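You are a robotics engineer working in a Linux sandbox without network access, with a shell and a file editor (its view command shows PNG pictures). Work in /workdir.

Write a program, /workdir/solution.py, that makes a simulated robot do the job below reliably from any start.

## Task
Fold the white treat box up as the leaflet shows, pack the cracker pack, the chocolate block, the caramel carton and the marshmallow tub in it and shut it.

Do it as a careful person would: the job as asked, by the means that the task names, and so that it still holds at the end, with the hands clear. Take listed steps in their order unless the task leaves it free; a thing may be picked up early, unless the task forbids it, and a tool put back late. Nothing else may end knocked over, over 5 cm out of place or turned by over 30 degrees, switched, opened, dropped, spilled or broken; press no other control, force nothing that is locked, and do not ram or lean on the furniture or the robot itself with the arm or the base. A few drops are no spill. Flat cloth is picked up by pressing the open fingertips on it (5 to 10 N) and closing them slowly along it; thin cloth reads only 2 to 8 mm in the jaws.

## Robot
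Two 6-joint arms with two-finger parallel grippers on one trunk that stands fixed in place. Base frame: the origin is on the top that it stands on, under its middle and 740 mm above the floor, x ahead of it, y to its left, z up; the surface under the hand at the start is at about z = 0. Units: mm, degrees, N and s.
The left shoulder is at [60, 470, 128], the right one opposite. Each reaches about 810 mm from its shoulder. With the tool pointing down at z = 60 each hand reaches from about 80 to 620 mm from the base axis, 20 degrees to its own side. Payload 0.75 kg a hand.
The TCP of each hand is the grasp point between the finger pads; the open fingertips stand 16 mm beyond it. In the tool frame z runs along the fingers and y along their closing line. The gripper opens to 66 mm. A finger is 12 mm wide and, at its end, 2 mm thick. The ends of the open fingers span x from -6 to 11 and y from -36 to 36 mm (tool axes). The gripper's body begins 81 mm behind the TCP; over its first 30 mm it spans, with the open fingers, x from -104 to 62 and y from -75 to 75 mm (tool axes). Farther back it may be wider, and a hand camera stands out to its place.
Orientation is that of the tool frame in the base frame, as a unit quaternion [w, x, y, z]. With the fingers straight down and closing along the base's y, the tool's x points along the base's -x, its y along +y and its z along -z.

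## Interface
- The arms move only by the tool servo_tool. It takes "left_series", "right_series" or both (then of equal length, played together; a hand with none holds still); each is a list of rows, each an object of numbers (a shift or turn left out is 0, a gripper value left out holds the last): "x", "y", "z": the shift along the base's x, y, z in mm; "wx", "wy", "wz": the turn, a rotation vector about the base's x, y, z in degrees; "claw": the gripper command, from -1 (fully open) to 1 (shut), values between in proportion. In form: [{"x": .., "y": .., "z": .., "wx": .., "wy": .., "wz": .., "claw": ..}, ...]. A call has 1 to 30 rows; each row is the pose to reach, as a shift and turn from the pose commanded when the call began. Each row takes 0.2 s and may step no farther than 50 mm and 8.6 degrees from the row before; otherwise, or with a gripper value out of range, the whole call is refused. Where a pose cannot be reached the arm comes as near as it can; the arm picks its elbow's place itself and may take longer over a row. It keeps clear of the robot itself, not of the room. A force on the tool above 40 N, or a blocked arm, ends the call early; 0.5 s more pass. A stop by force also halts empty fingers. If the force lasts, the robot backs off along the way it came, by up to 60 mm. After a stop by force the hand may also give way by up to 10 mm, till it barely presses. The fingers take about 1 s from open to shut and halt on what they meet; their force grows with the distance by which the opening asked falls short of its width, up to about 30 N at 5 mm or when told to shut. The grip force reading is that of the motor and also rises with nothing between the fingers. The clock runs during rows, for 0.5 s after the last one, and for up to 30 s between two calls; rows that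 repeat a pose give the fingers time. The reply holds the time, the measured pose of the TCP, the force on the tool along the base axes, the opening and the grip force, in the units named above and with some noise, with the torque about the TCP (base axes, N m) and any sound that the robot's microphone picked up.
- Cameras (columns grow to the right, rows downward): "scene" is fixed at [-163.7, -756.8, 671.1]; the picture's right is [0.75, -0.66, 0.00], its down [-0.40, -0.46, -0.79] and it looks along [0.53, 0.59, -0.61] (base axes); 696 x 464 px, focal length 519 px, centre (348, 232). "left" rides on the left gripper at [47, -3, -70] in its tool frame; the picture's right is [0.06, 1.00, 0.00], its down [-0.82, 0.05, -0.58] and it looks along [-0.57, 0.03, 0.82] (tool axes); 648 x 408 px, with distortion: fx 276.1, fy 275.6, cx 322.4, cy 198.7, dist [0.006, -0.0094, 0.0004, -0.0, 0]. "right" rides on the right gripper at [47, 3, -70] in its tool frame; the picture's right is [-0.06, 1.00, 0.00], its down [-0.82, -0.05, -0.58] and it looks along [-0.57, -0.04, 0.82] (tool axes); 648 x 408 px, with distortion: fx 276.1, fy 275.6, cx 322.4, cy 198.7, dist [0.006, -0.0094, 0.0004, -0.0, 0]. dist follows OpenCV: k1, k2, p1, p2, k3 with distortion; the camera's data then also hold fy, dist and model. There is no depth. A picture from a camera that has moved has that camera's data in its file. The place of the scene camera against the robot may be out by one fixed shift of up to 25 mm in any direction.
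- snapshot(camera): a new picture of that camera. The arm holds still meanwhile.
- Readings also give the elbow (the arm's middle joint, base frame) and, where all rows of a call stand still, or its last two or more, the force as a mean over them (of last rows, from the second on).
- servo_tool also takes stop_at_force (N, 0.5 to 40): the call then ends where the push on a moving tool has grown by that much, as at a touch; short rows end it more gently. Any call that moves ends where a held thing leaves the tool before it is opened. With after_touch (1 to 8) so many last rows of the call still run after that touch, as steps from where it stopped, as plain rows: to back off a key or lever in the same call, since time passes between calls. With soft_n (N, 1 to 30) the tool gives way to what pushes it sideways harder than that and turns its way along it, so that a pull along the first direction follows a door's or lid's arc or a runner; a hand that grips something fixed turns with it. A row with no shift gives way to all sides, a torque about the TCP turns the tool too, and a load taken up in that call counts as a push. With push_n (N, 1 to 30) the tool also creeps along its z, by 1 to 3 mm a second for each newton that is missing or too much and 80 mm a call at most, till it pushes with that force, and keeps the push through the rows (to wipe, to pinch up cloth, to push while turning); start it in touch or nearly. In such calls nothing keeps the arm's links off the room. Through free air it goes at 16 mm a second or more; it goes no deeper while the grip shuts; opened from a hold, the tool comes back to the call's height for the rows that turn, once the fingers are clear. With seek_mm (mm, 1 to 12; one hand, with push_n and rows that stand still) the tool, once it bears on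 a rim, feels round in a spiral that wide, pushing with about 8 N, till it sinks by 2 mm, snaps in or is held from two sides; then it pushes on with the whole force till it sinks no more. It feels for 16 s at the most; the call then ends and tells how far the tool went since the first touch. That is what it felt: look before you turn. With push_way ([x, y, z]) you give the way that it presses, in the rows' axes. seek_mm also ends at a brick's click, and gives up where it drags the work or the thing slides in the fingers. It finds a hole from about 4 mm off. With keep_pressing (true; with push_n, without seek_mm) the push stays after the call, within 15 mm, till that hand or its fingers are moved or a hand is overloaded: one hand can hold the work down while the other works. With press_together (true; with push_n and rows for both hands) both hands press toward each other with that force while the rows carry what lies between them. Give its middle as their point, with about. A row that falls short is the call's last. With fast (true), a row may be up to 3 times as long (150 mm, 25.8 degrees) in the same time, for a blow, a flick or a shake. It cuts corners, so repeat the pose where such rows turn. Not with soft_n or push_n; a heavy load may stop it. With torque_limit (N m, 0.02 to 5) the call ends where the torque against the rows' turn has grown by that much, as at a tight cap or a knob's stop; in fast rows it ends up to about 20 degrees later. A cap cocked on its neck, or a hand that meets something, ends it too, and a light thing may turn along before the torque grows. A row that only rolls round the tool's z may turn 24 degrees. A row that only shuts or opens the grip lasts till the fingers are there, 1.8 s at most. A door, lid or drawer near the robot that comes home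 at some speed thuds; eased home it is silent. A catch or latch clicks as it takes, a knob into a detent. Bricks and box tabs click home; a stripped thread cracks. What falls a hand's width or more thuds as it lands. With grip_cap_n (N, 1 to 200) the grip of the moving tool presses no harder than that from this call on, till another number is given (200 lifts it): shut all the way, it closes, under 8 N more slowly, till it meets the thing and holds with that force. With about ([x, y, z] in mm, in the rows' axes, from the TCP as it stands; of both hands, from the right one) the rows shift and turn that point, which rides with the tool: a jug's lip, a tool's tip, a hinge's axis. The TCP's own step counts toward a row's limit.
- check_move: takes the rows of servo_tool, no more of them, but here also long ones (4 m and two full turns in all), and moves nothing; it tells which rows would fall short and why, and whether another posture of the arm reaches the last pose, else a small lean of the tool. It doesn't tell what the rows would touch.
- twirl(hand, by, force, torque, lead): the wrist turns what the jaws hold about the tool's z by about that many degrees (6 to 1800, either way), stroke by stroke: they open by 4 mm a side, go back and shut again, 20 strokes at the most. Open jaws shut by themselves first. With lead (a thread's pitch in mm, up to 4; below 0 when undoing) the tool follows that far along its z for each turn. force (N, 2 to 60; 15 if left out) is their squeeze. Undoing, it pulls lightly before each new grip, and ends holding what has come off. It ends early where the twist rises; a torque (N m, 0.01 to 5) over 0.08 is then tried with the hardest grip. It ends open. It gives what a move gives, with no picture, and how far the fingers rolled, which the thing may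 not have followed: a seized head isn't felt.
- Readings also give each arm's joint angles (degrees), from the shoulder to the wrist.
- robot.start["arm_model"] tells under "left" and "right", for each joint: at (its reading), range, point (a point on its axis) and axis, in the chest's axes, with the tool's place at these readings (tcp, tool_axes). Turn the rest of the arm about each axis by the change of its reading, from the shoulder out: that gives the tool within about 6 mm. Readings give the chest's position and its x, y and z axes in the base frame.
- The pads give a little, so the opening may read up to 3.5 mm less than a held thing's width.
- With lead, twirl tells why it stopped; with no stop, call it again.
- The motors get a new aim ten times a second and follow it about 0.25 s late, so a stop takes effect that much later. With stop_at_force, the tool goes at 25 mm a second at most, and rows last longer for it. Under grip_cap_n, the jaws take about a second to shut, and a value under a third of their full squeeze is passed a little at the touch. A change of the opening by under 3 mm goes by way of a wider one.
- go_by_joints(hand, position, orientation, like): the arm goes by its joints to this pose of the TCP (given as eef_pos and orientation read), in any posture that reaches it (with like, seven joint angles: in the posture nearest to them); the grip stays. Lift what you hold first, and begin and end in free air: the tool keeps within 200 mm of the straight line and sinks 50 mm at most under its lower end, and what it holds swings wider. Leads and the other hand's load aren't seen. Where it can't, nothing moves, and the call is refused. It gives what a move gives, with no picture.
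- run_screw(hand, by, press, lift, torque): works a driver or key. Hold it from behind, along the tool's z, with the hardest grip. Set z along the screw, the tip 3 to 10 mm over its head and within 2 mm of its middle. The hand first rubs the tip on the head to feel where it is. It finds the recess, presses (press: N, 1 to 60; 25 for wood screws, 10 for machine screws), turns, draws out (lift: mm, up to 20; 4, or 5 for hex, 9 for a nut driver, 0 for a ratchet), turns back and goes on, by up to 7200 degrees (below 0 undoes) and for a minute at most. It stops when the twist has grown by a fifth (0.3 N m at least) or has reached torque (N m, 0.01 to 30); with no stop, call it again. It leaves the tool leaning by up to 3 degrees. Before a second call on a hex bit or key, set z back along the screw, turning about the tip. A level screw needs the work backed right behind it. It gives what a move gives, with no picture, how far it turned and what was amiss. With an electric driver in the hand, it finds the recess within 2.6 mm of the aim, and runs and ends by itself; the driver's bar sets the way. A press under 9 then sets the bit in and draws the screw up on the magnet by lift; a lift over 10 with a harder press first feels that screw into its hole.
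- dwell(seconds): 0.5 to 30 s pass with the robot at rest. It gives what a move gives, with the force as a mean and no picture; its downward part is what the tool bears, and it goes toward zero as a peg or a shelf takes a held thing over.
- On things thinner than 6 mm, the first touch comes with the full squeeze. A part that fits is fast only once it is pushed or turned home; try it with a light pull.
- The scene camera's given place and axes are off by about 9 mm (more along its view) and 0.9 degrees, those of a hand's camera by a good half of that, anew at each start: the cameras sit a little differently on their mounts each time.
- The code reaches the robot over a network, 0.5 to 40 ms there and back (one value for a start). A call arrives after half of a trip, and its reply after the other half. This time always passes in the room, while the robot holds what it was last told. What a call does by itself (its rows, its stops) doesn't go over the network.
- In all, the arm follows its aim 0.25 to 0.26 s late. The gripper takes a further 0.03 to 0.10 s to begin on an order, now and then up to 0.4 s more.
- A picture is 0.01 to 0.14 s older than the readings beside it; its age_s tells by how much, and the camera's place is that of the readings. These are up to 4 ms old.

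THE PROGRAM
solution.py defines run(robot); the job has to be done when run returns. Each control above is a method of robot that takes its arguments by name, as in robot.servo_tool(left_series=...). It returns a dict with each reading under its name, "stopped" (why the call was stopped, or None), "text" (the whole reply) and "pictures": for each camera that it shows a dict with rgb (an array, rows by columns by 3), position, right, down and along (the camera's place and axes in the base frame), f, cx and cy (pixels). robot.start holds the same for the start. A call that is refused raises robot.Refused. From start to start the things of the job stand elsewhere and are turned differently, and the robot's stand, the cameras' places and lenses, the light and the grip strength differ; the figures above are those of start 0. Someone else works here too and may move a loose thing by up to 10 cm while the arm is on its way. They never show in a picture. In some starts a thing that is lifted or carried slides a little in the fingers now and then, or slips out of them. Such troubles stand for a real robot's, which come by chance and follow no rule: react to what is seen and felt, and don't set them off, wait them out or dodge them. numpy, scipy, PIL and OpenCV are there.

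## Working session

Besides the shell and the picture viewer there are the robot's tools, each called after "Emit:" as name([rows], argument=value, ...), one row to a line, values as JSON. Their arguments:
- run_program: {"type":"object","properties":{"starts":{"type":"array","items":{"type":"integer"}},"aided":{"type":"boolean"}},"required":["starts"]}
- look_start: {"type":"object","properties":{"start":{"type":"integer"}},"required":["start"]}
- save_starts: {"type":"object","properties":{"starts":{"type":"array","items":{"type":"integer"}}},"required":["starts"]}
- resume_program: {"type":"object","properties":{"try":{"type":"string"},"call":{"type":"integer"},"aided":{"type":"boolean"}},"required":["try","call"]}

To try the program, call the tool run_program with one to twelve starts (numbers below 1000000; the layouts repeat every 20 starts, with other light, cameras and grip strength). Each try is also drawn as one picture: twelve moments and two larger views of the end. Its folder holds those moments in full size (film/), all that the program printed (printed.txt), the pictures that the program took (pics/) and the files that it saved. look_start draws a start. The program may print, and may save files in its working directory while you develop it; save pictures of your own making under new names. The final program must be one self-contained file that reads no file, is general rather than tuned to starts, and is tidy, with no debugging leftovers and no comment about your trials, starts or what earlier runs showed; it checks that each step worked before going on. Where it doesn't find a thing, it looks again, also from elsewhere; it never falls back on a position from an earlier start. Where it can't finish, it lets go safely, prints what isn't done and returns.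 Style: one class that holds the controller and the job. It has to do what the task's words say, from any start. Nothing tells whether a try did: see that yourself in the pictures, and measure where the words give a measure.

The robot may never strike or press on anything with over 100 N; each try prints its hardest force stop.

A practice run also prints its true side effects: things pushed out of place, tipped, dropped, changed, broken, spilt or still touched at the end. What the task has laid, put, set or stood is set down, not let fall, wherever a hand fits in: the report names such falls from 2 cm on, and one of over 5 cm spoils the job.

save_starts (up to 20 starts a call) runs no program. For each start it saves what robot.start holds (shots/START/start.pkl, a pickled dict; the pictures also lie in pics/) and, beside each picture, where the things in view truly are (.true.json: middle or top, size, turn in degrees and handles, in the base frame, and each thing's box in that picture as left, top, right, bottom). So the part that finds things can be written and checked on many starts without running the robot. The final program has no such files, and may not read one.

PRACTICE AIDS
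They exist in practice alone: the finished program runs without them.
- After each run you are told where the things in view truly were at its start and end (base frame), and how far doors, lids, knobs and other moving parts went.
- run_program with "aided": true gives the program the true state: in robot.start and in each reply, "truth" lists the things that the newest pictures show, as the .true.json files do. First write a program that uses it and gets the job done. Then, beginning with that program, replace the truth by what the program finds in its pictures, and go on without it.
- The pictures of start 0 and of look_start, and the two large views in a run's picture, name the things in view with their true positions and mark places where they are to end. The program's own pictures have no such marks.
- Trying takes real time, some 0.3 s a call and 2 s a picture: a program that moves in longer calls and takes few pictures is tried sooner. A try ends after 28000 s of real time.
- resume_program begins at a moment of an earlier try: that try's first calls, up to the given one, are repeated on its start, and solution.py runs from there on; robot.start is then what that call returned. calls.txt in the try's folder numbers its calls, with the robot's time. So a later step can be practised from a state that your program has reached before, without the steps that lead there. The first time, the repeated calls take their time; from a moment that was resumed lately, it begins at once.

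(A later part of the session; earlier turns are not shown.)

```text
truly, at the end (base frame, mm): white treat box inside top [299.0, 80.0, 3.0], turned -178.0 degrees; medium trunk ring middle [240.0, 395.0, 8.0], turned -90.0 degrees; coconut collar middle [300.0, 290.0, 15.0], turned -90.0 degrees; palm crown middle [180.0, 290.0, 13.0], turned -90.0 degrees; white treat box wall top middle [296.0, 175.0, 50.0], turned to 88.5 degrees (shut 90.0, open 0.0); large trunk ring middle [325.0, 395.0, 8.0], turned -90.0 degrees; small trunk ring middle [160.0, 395.0, 8.0], turned -90.0 degrees; white treat box front wall middle [296.0, 178.0, 26.0], turned to 89.4 degrees (shut 90.0, open 0.0); top shoot middle [410.0, 327.0, 29.0], turned -90.0 degrees; white treat box inner wall middle [296.0, 171.0, 26.0], turned to 90.7 degrees (shut 90.0, open 0.0); small coconut middle [410.0, 379.0, 21.0], turned -90.0 degrees; white treat box lid flap middle [297.0, 166.0, 23.0], turned to 85.2 degrees (shut 90.0, open 0.0); medium trunk ring middle [240.0, 480.0, 8.0], turned -90.0 degrees; large trunk ring middle [325.0, 480.0, 8.0], turned -90.0 degrees; small coconut middle [410.0, 431.0, 21.0], turned -90.0 degrees; small trunk ring middle [160.0, 480.0, 8.0], turned -90.0 degrees
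truly, parts that move: white treat box left front ear turns from 90 (shut) to 0 (open) degrees: -0 at the start, -36.2 to 172 on the way, 89.6 at the end; white treat box left side turns from 90 (shut) to 0 (open) degrees: 0 at the start, 0 to 151.1 on the way, 89.6 at the end; white treat box inner wall turns from 90 (shut) to 0 (open) degrees: 0 at the start, 0 to 109.1 on the way, 90.7 at the end; white treat box left back ear turns from 90 (shut) to 0 (open) degrees: 0 at the start, -36.4 to 170.7 on the way, 89.5 at the end; white treat box wall top turns from 90 (shut) to 0 (open) degrees: -0 at the start, -0.3 to 95.8 on the way, 88.5 at the end; white treat box back wall turns from 90 (shut) to 0 (open) degrees: -0 at the start, -0.4 to 90.6 on the way, 87.5 at the end; white treat box front wall turns from 90 (shut) to 0 (open) degrees: -0 at the start, -0.2 to 90.3 on the way, 89.4 at the end; white treat box right back ear turns from 90 (shut) to 0 (open) degrees: 0 at the start, -30.7 to 172 on the way, 89.8 at the end

start 492: the program ran to its end; ended at 2267 s after 1213 calls; force stops 0; side effects: none; picture: runs/096_start492/film.png
truly, at the start (base frame, mm): white treat box middle [225.0, -224.0, 2.0], turned -165.0 degrees; cracker pack middle [167.0, 80.0, 15.0], turned -93.0 degrees; white treat box inside top [225.0, -226.0, 3.0], turned -165.0 degrees; chocolate block middle [296.0, 109.0, 10.0], turned -66.0 degrees; caramel carton middle [191.0, 282.0, 15.0], turned 44.0 degrees; marshmallow tub middle [420.0, 209.0, 18.0], turned -48.0 degrees; white treat box left side middle [336.0, -194.0, 2.0], turned to 0.0 degrees (shut 90.0, open 0.0); white treat box left front ear middle [304.0, -76.0, 2.0], turned to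 -0.0 degrees (shut 90.0, open 0.0); box leaflet middle [542.0, -151.0, 133.0], turned -92.0 degrees; white treat box front wall middle [193.0, -108.0, 2.0], turned to -0.0 degrees (shut 90.0, open 0.0); white treat box wall top middle [186.0, -82.0, 2.0], turned to -0.0 degrees (shut 90.0, open 0.0); white treat box inner wall middle [179.0, -56.0, 2.0], turned to 0.0 degrees (shut 90.0, open 0.0); white treat box left back ear middle [368.0, -310.0, 2.0], turned to 0.0 degrees (shut 90.0, open 0.0); white treat box back wall middle [257.0, -341.0, 2.0], turned to -0.0 degrees (shut 90.0, open 0.0); coconut collar middle [300.0, 390.0, 15.0], turned -90.0 degrees; white treat box right side middle [113.0, -255.0, 2.0], turned to 0.0 degrees (shut 90.0, open 0.0)
truly, at the end (base frame, mm): white treat box inside top [288.0, 79.0, 3.0], turned -178.0 degrees; coconut collar middle [300.0, 390.0, 15.0], turned -90.0 degrees; white treat box wall top middle [284.0, 174.0, 50.0], turned to 80.5 degrees (shut 90.0, open 0.0); palm crown middle [180.0, 390.0, 13.0], turned -90.0 degrees; white treat box front wall middle [284.0, 178.0, 26.0], turned to 89.5 degrees (shut 90.0, open 0.0); white treat box inner wall middle [284.0, 171.0, 27.0], turned to 98.5 degrees (shut 90.0, open 0.0); white treat box lid flap middle [285.0, 167.0, 23.0], turned to 87.1 degrees (shut 90.0, open 0.0); medium trunk ring middle [240.0, 495.0, 8.0], turned -90.0 degrees; top shoot middle [410.0, 427.0, 29.0], turned -90.0 degrees; large trunk ring middle [325.0, 495.0, 8.0], turned -90.0 degrees; small trunk ring middle [160.0, 495.0, 8.0], turned -90.0 degrees; small coconut middle [410.0, 479.0, 21.0], turned -90.0 degrees; white treat box lid middle [288.0, 75.0, 46.0], turned to 92.9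 degrees (shut 90.0, open 0.0); white treat box right side middle [197.0, 77.0, 26.0], turned to 89.5 degrees (shut 90.0, open 0.0); white treat box right lid wing middle [201.0, 74.0, 27.0], turned to 89.2 degrees (shut 90.0, open 0.0); coconut holder middle [410.0, 505.0, 7.0], turned -90.0 degrees
truly, parts that move: white treat box left side turns from 90 (shut) to 0 (open) degrees: 0 at the start, 0 to 150.5 on the way, 89.5 at the end; white treat box left front ear turns from 90 (shut) to 0 (open) degrees: -0 at the start, -33.2 to 172 on the way, 89.6 at the end; white treat box front wall turns from 90 (shut) to 0 (open) degrees: -0 at the start, -0.2 to 90.5 on the way, 89.5 at the end; white treat box wall top turns from 90 (shut) to 0 (open) degrees: -0 at the start, -2.8 to 86.1 on the way, 80.5 at the end; white treat box inner wall turns from 90 (shut) to 0 (open) degrees: 0 at the start, 0 to 109.6 on the way, 98.5 at the end; white treat box left back ear turns from 90 (shut) to 0 (open) degrees: 0 at the start, -33.4 to 168.4 on the way, 92 at the end; white treat box back wall turns from 90 (shut) to 0 (open) degrees: -0 at the start, -0.4 to 90.5 on the way, 89.1 at the end; white treat box right side turns from 90 (shut) to 0 (open) degrees: 0 at the start, 0 to 149.5 on the way, 89.5 at the end

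start 494: the program ran to its end; ended at 2386 s after 1267 calls; force stops 1, the hardest at 40 N; side effects: none; picture: runs/096_start494/film.png
truly, at the start (base frame, mm): white treat box middle [300.0, -170.0, 2.0], turned 145.0 degrees; cracker pack middle [188.0, 26.0, 15.0], turned -46.0 degrees; white treat box inside top [299.0, -171.0, 3.0], turned 145.0 degrees; chocolate block middle [356.0, 96.0, 10.0], turned -133.0 degrees; caramel carton middle [194.0, 218.0, 15.0], turned 3.0 degrees; marshmallow tub middle [499.0, 60.0, 18.0], turned -171.0 degrees; white treat box left side middle [395.0, -236.0, 2.0], turned to 0.0 degrees (shut 90.0, open 0.0); white treat box left front ear middle [465.0, -136.0, 2.0], turned to -0.0 degrees (shut 90.0, open 0.0); white treat box front wall middle [370.0, -71.0, 2.0], turned to -0.0 degrees (shut 90.0, open 0.0); box leaflet middle [594.0, -227.0, 133.0], turned -93.0 degrees; white treat box wall top middle [386.0, -49.0, 2.0], turned to -0.0 degrees (shut 90.0, open 0.0); white treat box left back ear middle [325.0, -334.0, 2.0], turned to 0.0 degrees (shut 90.0, open 0.0); white treat box back wall middle [231.0, -268.0, 2.0], turned to -0.0 degrees (shut 90.0, open 0.0); white treat box inner wall middle [401.0, -27.0, 2.0], turned to 0.0 degrees (shut 90.0, open 0.0); white treat box right side middle [206.0, -103.0, 2.0], turned to 0.0 degrees (shut 90.0, open 0.0); white treat box right front ear middle [277.0, -3.0, 2.0], turned to -0.0 degrees (shut 90.0, open 0.0)
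truly, at the end (base frame, mm): white treat box inside top [294.0, 82.0, 3.0], turned -180.0 degrees; palm crown middle [230.0, 390.0, 13.0], turned -90.0 degrees; white treat box wall top middle [294.0, 178.0, 50.0], turned to 88.3 degrees (shut 90.0, open 0.0); coconut collar middle [350.0, 390.0, 15.0], turned -90.0 degrees; white treat box front wall middle [294.0, 181.0, 26.0], turned to 89.4 degrees (shut 90.0, open 0.0); white treat box inner wall middle [294.0, 174.0, 26.0], turned to 90.8 degrees (shut 90.0, open 0.0); white treat box lid flap middle [294.0, 169.0, 23.0], turned to 86.1 degrees (shut 90.0, open 0.0); medium trunk ring middle [290.0, 495.0, 8.0], turned -90.0 degrees; small trunk ring middle [210.0, 495.0, 8.0], turned -90.0 degrees; large trunk ring middle [375.0, 495.0, 8.0], turned -90.0 degrees; top shoot middle [460.0, 427.0, 29.0], turned -90.0 degrees; white treat box lid middle [294.0, 78.0, 46.0], turned to 93.7 degrees (shut 90.0, open 0.0); white treat box right side middle [203.0, 83.0, 26.0], turned to 89.5 degrees (shut 90.0, open 0.0); white treat box right lid wing middle [207.0, 80.0, 27.0], turned to 89.7 degrees (shut 90.0, open 0.0); small coconut middle [460.0, 479.0, 21.0], turned -90.0 degrees; medium trunk ring middle [290.0, 580.0, 8.0], turned -90.0 degrees
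truly, parts that move: white treat box left side turns from 90 (shut) to 0 (open) degrees: 0 at the start, 0 to 147.3 on the way, 89.5 at the end; white treat box left front ear turns from 90 (shut) to 0 (open) degrees: -0 at the start, -23 to 172 on the way, 89.6 at the end; white treat box front wall turns from 90 (shut) to 0 (open) degrees: -0 at the start, -0.2 to 90.3 on the way, 89.4 at the end; white treat box wall top turns from 90 (shut) to 0 (open) degrees: -0 at the start, -2.7 to 88.8 on the way, 88.3 at the end; white treat box left back ear turns from 90 (shut) to 0 (open) degrees: 0 at the start, -23.1 to 170.5 on the way, 90.6 at the end; white treat box back wall turns from 90 (shut) to 0 (open) degrees: -0 at the start, -0.2 to 90.7 on the way, 88.3 at the end; white treat box inner wall turns from 90 (shut) to 0 (open) degrees: 0 at the start, 0 to 110.3 on the way, 90.8 at the end; white treat box right side turns from 90 (shut) to 0 (open) degrees: 0 at the start, 0 to 150.2 on the way, 89.5 at the end
Starting the step anew: the caramel carton is no longer under the hand
Starting the step anew: stopped in row 11 (left hand): the force on the tool passed its limit at 40 N (the readings are from after the stop); the commanded pose is now the measured one

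start 495: the program ran to its end; ended at 2457 s after 1290 calls; force stops 0; side effects: none; picture: runs/096_start495/film.png
truly, at the start (base frame, mm): white treat box middle [232.0, -231.0, 2.0], turned 179.0 degrees; cracker pack middle [308.0, 24.0, 15.0], turned 85.0 degrees; white treat box inside top [232.0, -233.0, 3.0], turned 179.0 degrees; chocolate block middle [168.0, 202.0, 10.0], turned 101.0 degrees; caramel carton middle [430.0, 247.0, 15.0], turned -117.0 degrees; marshmallow tub middle [356.0, 130.0, 18.0], turned 36.0 degrees; white treat box left side middle [347.0, -233.0, 2.0], turned to 0.0 degrees (shut 90.0, open 0.0); white treat box left front ear middle [350.0, -111.0, 2.0], turned to -0.0 degrees (shut 90.0, open 0.0); white treat box front wall middle [234.0, -110.0, 2.0], turned to -0.0 degrees (shut 90.0, open 0.0); white treat box wall top middle [235.0, -83.0, 2.0], turned to -0.0 degrees (shut 90.0, open 0.0); white treat box inner wall middle [235.0, -56.0, 2.0], turned to 0.0 degrees (shut 90.0, open 0.0); white treat box left back ear middle [345.0, -354.0, 2.0], turned to 0.0 degrees (shut 90.0, open 0.0); white treat box back wall middle [229.0, -352.0, 2.0], turned to -0.0 degrees (shut 90.0, open 0.0); white treat box right side middle [116.0, -229.0, 2.0], turned to 0.0 degrees (shut 90.0, open 0.0); coconut collar middle [350.0, 340.0, 15.0], turned -90.0 degrees; white treat box right front ear middle [119.0, -106.0, 2.0], turned to -0.0 degrees (shut 90.0, open 0.0)
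truly, at the end (base frame, mm): white treat box inside top [294.0, 92.0, 3.0], turned -178.0 degrees; palm crown middle [230.0, 340.0, 13.0], turned -90.0 degrees; white treat box wall top middle [290.0, 187.0, 50.0], turned to 85.2 degrees (shut 90.0, open 0.0); coconut collar middle [350.0, 340.0, 15.0], turned -90.0 degrees; white treat box front wall middle [290.0, 190.0, 26.0], turned to 89.4 degrees (shut 90.0, open 0.0); small trunk ring middle [210.0, 445.0, 8.0], turned -90.0 degrees; white treat box inner wall middle [290.0, 183.0, 26.0], turned to 93.9 degrees (shut 90.0, open 0.0); medium trunk ring middle [290.0, 445.0, 8.0], turned -90.0 degrees; white treat box lid flap middle [290.0, 179.0, 24.0], turned to 85.5 degrees (shut 90.0, open 0.0); large trunk ring middle [375.0, 445.0, 8.0], turned -90.0 degrees; top shoot middle [460.0, 377.0, 29.0], turned -90.0 degrees; small trunk ring middle [210.0, 530.0, 8.0], turned -90.0 degrees; medium trunk ring middle [290.0, 530.0, 8.0], turned -90.0 degrees; white treat box lid middle [294.0, 86.0, 47.0], turned to 94.2 degrees (shut 90.0, open 0.0); small coconut middle [460.0, 429.0, 21.0], turned -90.0 degrees; white treat box right side middle [202.0, 90.0, 26.0], turned to 89.5 degrees (shut 90.0, open 0.0)
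truly, parts that move: white treat box left side turns from 90 (shut) to 0 (open) degrees: 0 at the start, 0 to 151.3 on the way, 89.5 at the end; white treat box left front ear turns from 90 (shut) to 0 (open) degrees: -0 at the start, -36 to 172 on the way, 89.6 at the end; white treat box front wall turns from 90 (shut) to 0 (open) degrees: -0 at the start, -0.2 to 90.5 on the way, 89.4 at the end; white treat box wall top turns from 90 (shut) to 0 (open) degrees: -0 at the start, -0.3 to 89.8 on the way, 85.2 at the end; white treat box inner wall turns from 90 (shut) to 0 (open) degrees: 0 at the start, 0 to 110.2 on the way, 93.9 at the end; white treat box left back ear turns from 90 (shut) to 0 (open) degrees: 0 at the start, -36.2 to 172 on the way, 89.6 at the end; white treat box back wall turns from 90 (shut) to 0 (open) degrees: -0 at the start, -0.3 to 90.5 on the way, 87.5 at the end; white treat box right side turns from 90 (shut) to 0 (open) degrees: 0 at the start, 0 to 152.5 on the way, 89.5 at the end

start 498: the program ran to its end; ended at 2508 s after 1321 calls; force stops 0; side effects: none; picture: runs/096_start498/film.png
truly, at the start (base frame, mm): white treat box middle [244.0, -148.0, 2.0], turned 160.0 degrees; cracker pack middle [233.0, 145.0, 15.0], turned 146.0 degrees; white treat box inside top [244.0, -150.0, 3.0], turned 160.0 degrees; chocolate block middle [481.0, 228.0, 10.0], turned -14.0 degrees; caramel carton middle [353.0, 100.0, 15.0], turned 72.0 degrees; marshmallow tub middle [111.0, 139.0, 18.0], turned 57.0 degrees; white treat box front wall middle [285.0, -34.0, 2.0], turned to -0.0 degrees (shut 90.0, open 0.0); white treat box wall top middle [294.0, -9.0, 2.0], turned to -0.0 degrees (shut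 90.0, open 0.0); white treat box left side middle [353.0, -187.0, 2.0], turned to 0.0 degrees (shut 90.0, open 0.0); white treat box right side middle [135.0, -109.0, 2.0], turned to 0.0 degrees (shut 90.0, open 0.0); white treat box left front ear middle [394.0, -72.0, 2.0], turned to -0.0 degrees (shut 90.0, open 0.0); white treat box inner wall middle [303.0, 17.0, 2.0], turned to 0.0 degrees (shut 90.0, open 0.0); white treat box right front ear middle [177.0, 6.0, 2.0], turned to -0.0 degrees (shut 90.0, open 0.0); white treat box back wall middle [204.0, -262.0, 2.0], turned to -0.0 degrees (shut 90.0, open 0.0); white treat box left back ear middle [313.0, -300.0, 2.0], turned to 0.0 degrees (shut 90.0, open 0.0); white treat box right back ear middle [95.0, -223.0, 2.0], turned to 0.0 degrees (shut 90.0, open 0.0)
truly, at the end (base frame, mm): white treat box inside top [297.0, 78.0, 3.0], turned -178.0 degrees; white treat box wall top middle [294.0, 173.0, 50.0], turned to 85.6 degrees (shut 90.0, open 0.0); palm crown middle [230.0, 440.0, 13.0], turned -90.0 degrees; white treat box front wall middle [294.0, 176.0, 26.0], turned to 89.4 degrees (shut 90.0, open 0.0); white treat box inner wall middle [294.0, 169.0, 26.0], turned to 93.5 degrees (shut 90.0, open 0.0); white treat box lid flap middle [294.0, 166.0, 23.0], turned to 87.5 degrees (shut 90.0, open 0.0); coconut collar middle [350.0, 440.0, 15.0], turned -90.0 degrees; medium trunk ring middle [290.0, 545.0, 8.0], turned -90.0 degrees; small trunk ring middle [210.0, 545.0, 8.0], turned -90.0 degrees; white treat box lid middle [297.0, 74.0, 46.0], turned to 92.6 degrees (shut 90.0, open 0.0); white treat box right side middle [205.0, 77.0, 26.0], turned to 89.5 degrees (shut 90.0, open 0.0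); white treat box right lid wing middle [210.0, 74.0, 27.0], turned to 89.2 degrees (shut 90.0, open 0.0); top shoot middle [460.0, 477.0, 29.0], turned -90.0 degrees; large trunk ring middle [375.0, 545.0, 8.0], turned -90.0 degrees; white treat box left lid wing middle [382.0, 79.0, 27.0], turned to 95.1 degrees (shut 90.0, open 0.0); white treat box left side middle [389.0, 83.0, 26.0], turned to 89.5 degrees (shut 90.0, open 0.0)
truly, parts that move: white treat box front wall turns from 90 (shut) to 0 (open) degrees: -0 at the start, -0.1 to 90 on the way, 89.4 at the end; white treat box wall top turns from 90 (shut) to 0 (open) degrees: -0 at the start, -0.1 to 91.9 on the way, 85.6 at the end; white treat box left side turns from 90 (shut) to 0 (open) degrees: 0 at the start, 0 to 150.1 on the way, 89.5 at the end; white treat box right side turns from 90 (shut) to 0 (open) degrees: 0 at the start, 0 to 150.1 on the way, 89.5 at the end; white treat box left front ear turns from 90 (shut) to 0 (open) degrees: -0 at the start, -33 to 172 on the way, 89.6 at the end; white treat box inner wall turns from 90 (shut) to 0 (open) degrees: 0 at the start, -0.6 to 109.4 on the way, 93.5 at the end; white treat box right front ear turns from 90 (shut) to 0 (open) degrees: -0 at the start, -32.3 to 172 on the way, 89.6 at the end; white treat box back wall turns from 90 (shut) to 0 (open) degrees: -0 at the start, -0.3 to 90.5 on the way, 89.4 at the end
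Starting the step anew: stopped in row 1 (left hand): the held thing left the tool; the commanded pose is now the measured one

start 499: the program ran to its end; ended at 2403 s after 1278 calls; force stops 2, the hardest at 40 N; side effects: none; picture: runs/096_start499/film.png
truly, at the start (base frame, mm): white treat box middle [228.0, -153.0, 2.0], turned 150.0 degrees; cracker pack middle [142.0, 115.0, 15.0], turned -90.0 degrees; white treat box inside top [227.0, -155.0, 3.0], turned 150.0 degrees; chocolate block middle [312.0, 176.0, 10.0], turned 168.0 degrees; caramel carton middle [506.0, 138.0, 15.0], turned 88.0 degrees; marshmallow tub middle [371.0, 49.0, 18.0], turned 84.0 degrees; white treat box left front ear middle [389.0, -105.0, 2.0], turned to -0.0 degrees (shut 90.0, open 0.0); white treat box front wall middle [288.0, -49.0, 2.0], turned to -0.0 degrees (shut 90.0, open 0.0); white treat box wall top middle [302.0, -25.0, 2.0], turned to -0.0 degrees (shut 90.0, open 0.0); white treat box left side middle [328.0, -211.0, 2.0], turned to 0.0 degrees (shut 90.0, open 0.0); white treat box inner wall middle [315.0, -2.0, 2.0], turned to 0.0 degrees (shut 90.0, open 0.0); box leaflet middle [578.0, -139.0, 133.0], turned -91.0 degrees; white treat box right front ear middle [189.0, 11.0, 2.0], turned to -0.0 degrees (shut 90.0, open 0.0); white treat box right side middle [127.0, -95.0, 2.0], turned to 0.0 degrees (shut 90.0, open 0.0); white treat box left back ear middle [267.0, -315.0, 2.0], turned to 0.0 degrees (shut 90.0, open 0.0); white treat box back wall middle [167.0, -258.0, 2.0], turned to -0.0 degrees (shut 90.0, open 0.0)
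truly, at the end (base frame, mm): white treat box inside top [289.0, 90.0, 3.0], turned -179.0 degrees; white treat box wall top middle [287.0, 186.0, 50.0], turned to 84.4 degrees (shut 90.0, open 0.0); palm crown middle [230.0, 440.0, 13.0], turned -90.0 degrees; white treat box front wall middle [287.0, 189.0, 26.0], turned to 89.4 degrees (shut 90.0, open 0.0); white treat box inner wall middle [287.0, 182.0, 27.0], turned to 94.7 degrees (shut 90.0, open 0.0); white treat box lid flap middle [287.0, 177.0, 23.0], turned to 85.6 degrees (shut 90.0, open 0.0); coconut collar middle [350.0, 440.0, 15.0], turned -90.0 degrees; small trunk ring middle [210.0, 545.0, 8.0], turned -90.0 degrees; white treat box lid middle [289.0, 85.0, 46.0], turned to 94.2 degrees (shut 90.0, open 0.0); medium trunk ring middle [290.0, 545.0, 8.0], turned -90.0 degrees; white treat box right side middle [197.0, 90.0, 26.0], turned to 89.6 degrees (shut 90.0, open 0.0); white treat box right lid wing middle [202.0, 86.0, 27.0], turned to 89.9 degrees (shut 90.0, open 0.0); top shoot middle [460.0, 477.0, 29.0], turned -90.0 degrees; large trunk ring middle [375.0, 545.0, 8.0], turned -90.0 degrees; white treat box left lid wing middle [374.0, 89.0, 27.0], turned to 95.4 degrees (shut 90.0, open 0.0); white treat box left side middle [381.0, 94.0, 26.0], turned to 89.6 degrees (shut 90.0, open 0.0)
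truly, parts that move: white treat box left front ear turns from 90 (shut) to 0 (open) degrees: -0 at the start, -26.6 to 168.3 on the way, 89.6 at the end; white treat box front wall turns from 90 (shut) to 0 (open) degrees: -0 at the start, -0.2 to 90.6 on the way, 89.4 at the end; white treat box wall top turns from 90 (shut) to 0 (open) degrees: -0 at the start, -1.6 to 84.9 on the way, 84.4 at the end; white treat box left side turns from 90 (shut) to 0 (open) degrees: 0 at the start, 0 to 148.6 on the way, 89.6 at the end; white treat box inner wall turns from 90 (shut) to 0 (open) degrees: 0 at the start, -0.1 to 110.2 on the way, 94.7 at the end; white treat box right front ear turns from 90 (shut) to 0 (open) degrees: -0 at the start, -27 to 172 on the way, 89.6 at the end; white treat box right side turns from 90 (shut) to 0 (open) degrees: 0 at the start, 0 to 148.6 on the way, 89.6 at the end; white treat box left back ear turns from 90 (shut) to 0 (open) degrees: 0 at the start, -26.7 to 172 on the way, 90.1 at the end
Starting the step anew: stopped in row 3 (left hand): the force on the tool passed its limit at 40 N (the readings are from after the stop); the commanded pose is now the measured one
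Starting the step anew: stopped in row 3 (left hand): the force on the tool passed its limit at 40 N (the readings are from after the stop); the commanded pose is now the measured one

start 503: the program ran to its end; ended at 2549 s after 1312 calls; force stops 1, the hardest at 40 N; side effects: none; picture: runs/096_start503/film.png
truly, at the start (base frame, mm): white treat box middle [247.0, -321.0, 2.0], turned 168.0 degrees; cracker pack middle [125.0, -3.0, 15.0], turned 34.0 degrees; white treat box inside top [246.0, -323.0, 3.0], turned 168.0 degrees; chocolate block middle [401.0, 74.0, 10.0], turned -84.0 degrees; caramel carton middle [72.0, 103.0, 15.0], turned 107.0 degrees; marshmallow tub middle [228.0, 22.0, 18.0], turned -22.0 degrees; white treat box inner wall middle [282.0, -150.0, 2.0], turned to 0.0 degrees (shut 90.0, open 0.0); white treat box wall top middle [276.0, -176.0, 2.0], turned to -0.0 degrees (shut 90.0, open 0.0); white treat box left back ear middle [336.0, -462.0, 2.0], turned to 0.0 degrees (shut 90.0, open 0.0); box leaflet middle [530.0, -341.0, 133.0], turned -93.0 degrees; white treat box front wall middle [271.0, -203.0, 2.0], turned to -0.0 degrees (shut 90.0, open 0.0); white treat box left side middle [360.0, -345.0, 2.0], turned to 0.0 degrees (shut 90.0, open 0.0); white treat box right front ear middle [158.0, -178.0, 2.0], turned to -0.0 degrees (shut 90.0, open 0.0); white treat box back wall middle [222.0, -440.0, 2.0], turned to -0.0 degrees (shut 90.0, open 0.0); white treat box left lid wing middle [302.0, -577.0, 2.0], turned to 0.0 degrees (shut 90.0, open 0.0); white treat box left front ear middle [384.0, -225.0, 2.0], turned to -0.0 degrees (shut 90.0, open 0.0)
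truly, at the end (base frame, mm): white treat box inside top [290.0, 76.0, 3.0], turned -179.0 degrees; medium trunk ring middle [240.0, 395.0, 8.0], turned -90.0 degrees; palm crown middle [180.0, 290.0, 13.0], turned -90.0 degrees; coconut collar middle [300.0, 290.0, 15.0], turned -90.0 degrees; white treat box wall top middle [289.0, 171.0, 50.0], turned to 88.8 degrees (shut 90.0, open 0.0); small trunk ring middle [160.0, 395.0, 8.0], turned -90.0 degrees; large trunk ring middle [325.0, 395.0, 8.0], turned -90.0 degrees; white treat box front wall middle [289.0, 174.0, 26.0], turned to 89.4 degrees (shut 90.0, open 0.0); white treat box inner wall middle [289.0, 167.0, 26.0], turned to 90.4 degrees (shut 90.0, open 0.0); top shoot middle [410.0, 327.0, 29.0], turned -90.0 degrees; medium trunk ring middle [240.0, 480.0, 8.0], turned -90.0 degrees; white treat box lid flap middle [289.0, 163.0, 23.0], turned to 86.1 degrees (shut 90.0, open 0.0); small coconut middle [410.0, 379.0, 21.0], turned -90.0 degrees; small trunk ring middle [160.0, 480.0, 8.0], turned -90.0 degrees; large trunk ring middle [325.0, 480.0, 8.0], turned -90.0 degrees; small coconut middle [410.0, 431.0, 21.0], turned -90.0 degrees
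truly, parts that move: white treat box inner wall turns from 90 (shut) to 0 (open) degrees: 0 at the start, 0 to 109.7 on the way, 90.4 at the end; white treat box wall top turns from 90 (shut) to 0 (open) degrees: -0 at the start, -2.4 to 92.6 on the way, 88.8 at the end; white treat box left back ear turns from 90 (shut) to 0 (open) degrees: 0 at the start, -55 to 172 on the way, 92.4 at the end; white treat box front wall turns from 90 (shut) to 0 (open) degrees: -0 at the start, -0.2 to 90.3 on the way, 89.4 at the end; white treat box left side turns from 90 (shut) to 0 (open) degrees: 0 at the start, 0 to 154.5 on the way, 89.6 at the end; white treat box right front ear turns from 90 (shut) to 0 (open) degrees: -0 at the start, -30.9 to 172 on the way, 89.6 at the end; white treat box back wall turns from 90 (shut) to 0 (open) degrees: -0 at the start, -0.9 to 90.6 on the way, 88.3 at the end; white treat box left lid wing turns from 90 (shut) to 0 (open) degrees: 0 at the start, 0 to 172 on the way, 94.5 at the end
Starting the step anew: stopped in row 9 (right hand): the force on the tool passed its limit at 40 N (the readings are from after the stop); the commanded pose is now the measured one
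```

```bash
cd /workdir/src; cmp ../solution.py ../solution_096.py && echo final-in-place; python endpics.py 096; grep -l "Not done" ../runs/096*/printed.txt; python - <<'E'
import cv2,glob,numpy as np
ims=[]
for s in (492,480,474,498):
    im=cv2.imread(f'/workdir/runs/096_start{s}/film.png')[600:,:640].copy(); cv2.putText(im,str(s),(25,30),0,.9,(0,255,255),2); ims.append(im)
cv2.imwrite('/workdir/tmp/b.png',np.vstack([np.hstack(ims[:2]),np.hstack(ims[2:])]))
E
```

```text
final-in-place
```

View /workdir/tmp/a.png

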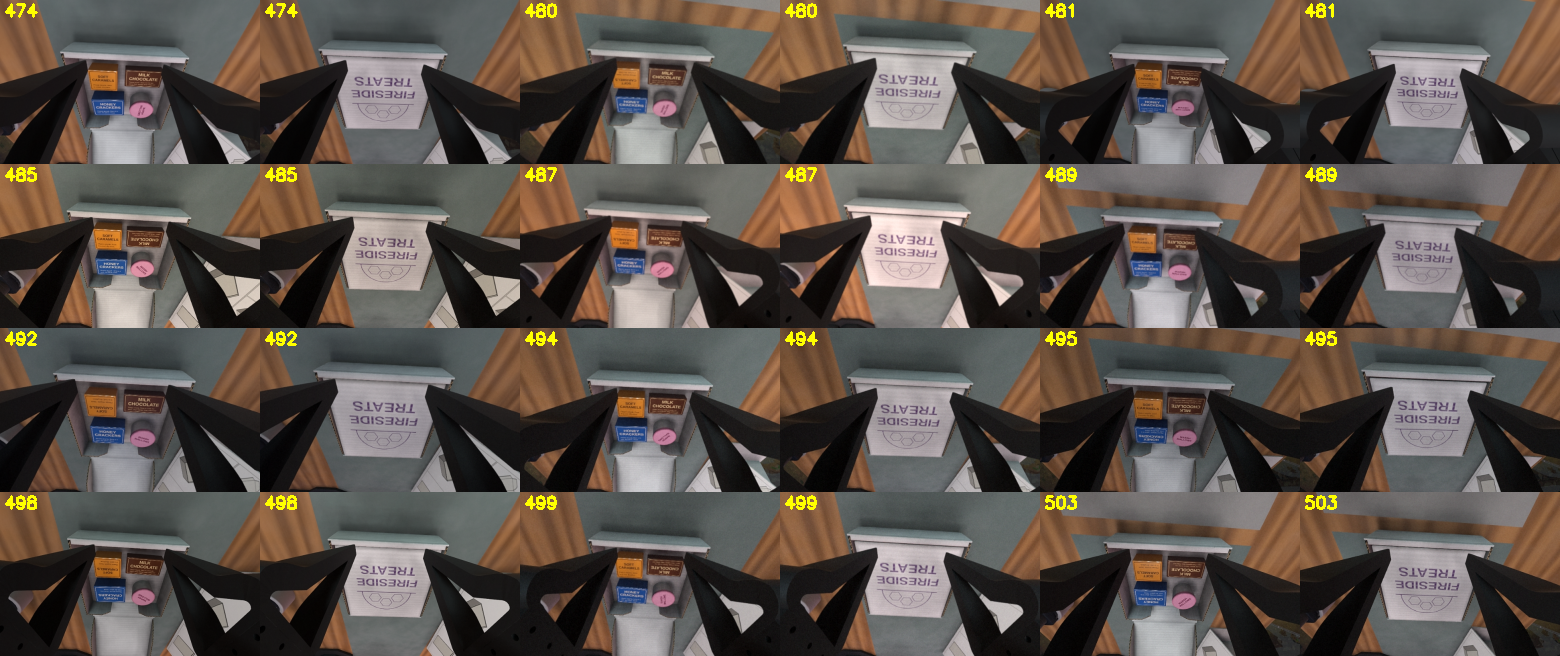

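View /workdir/tmp/b.png

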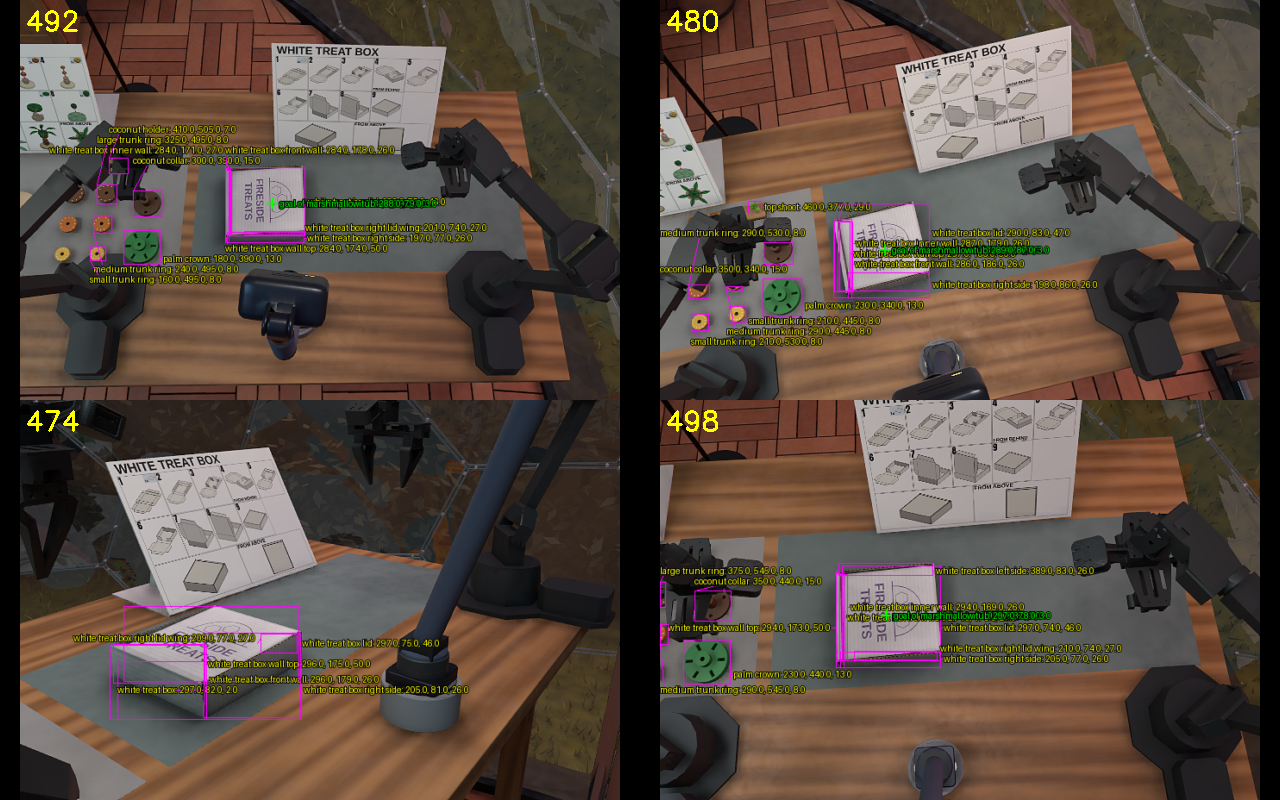

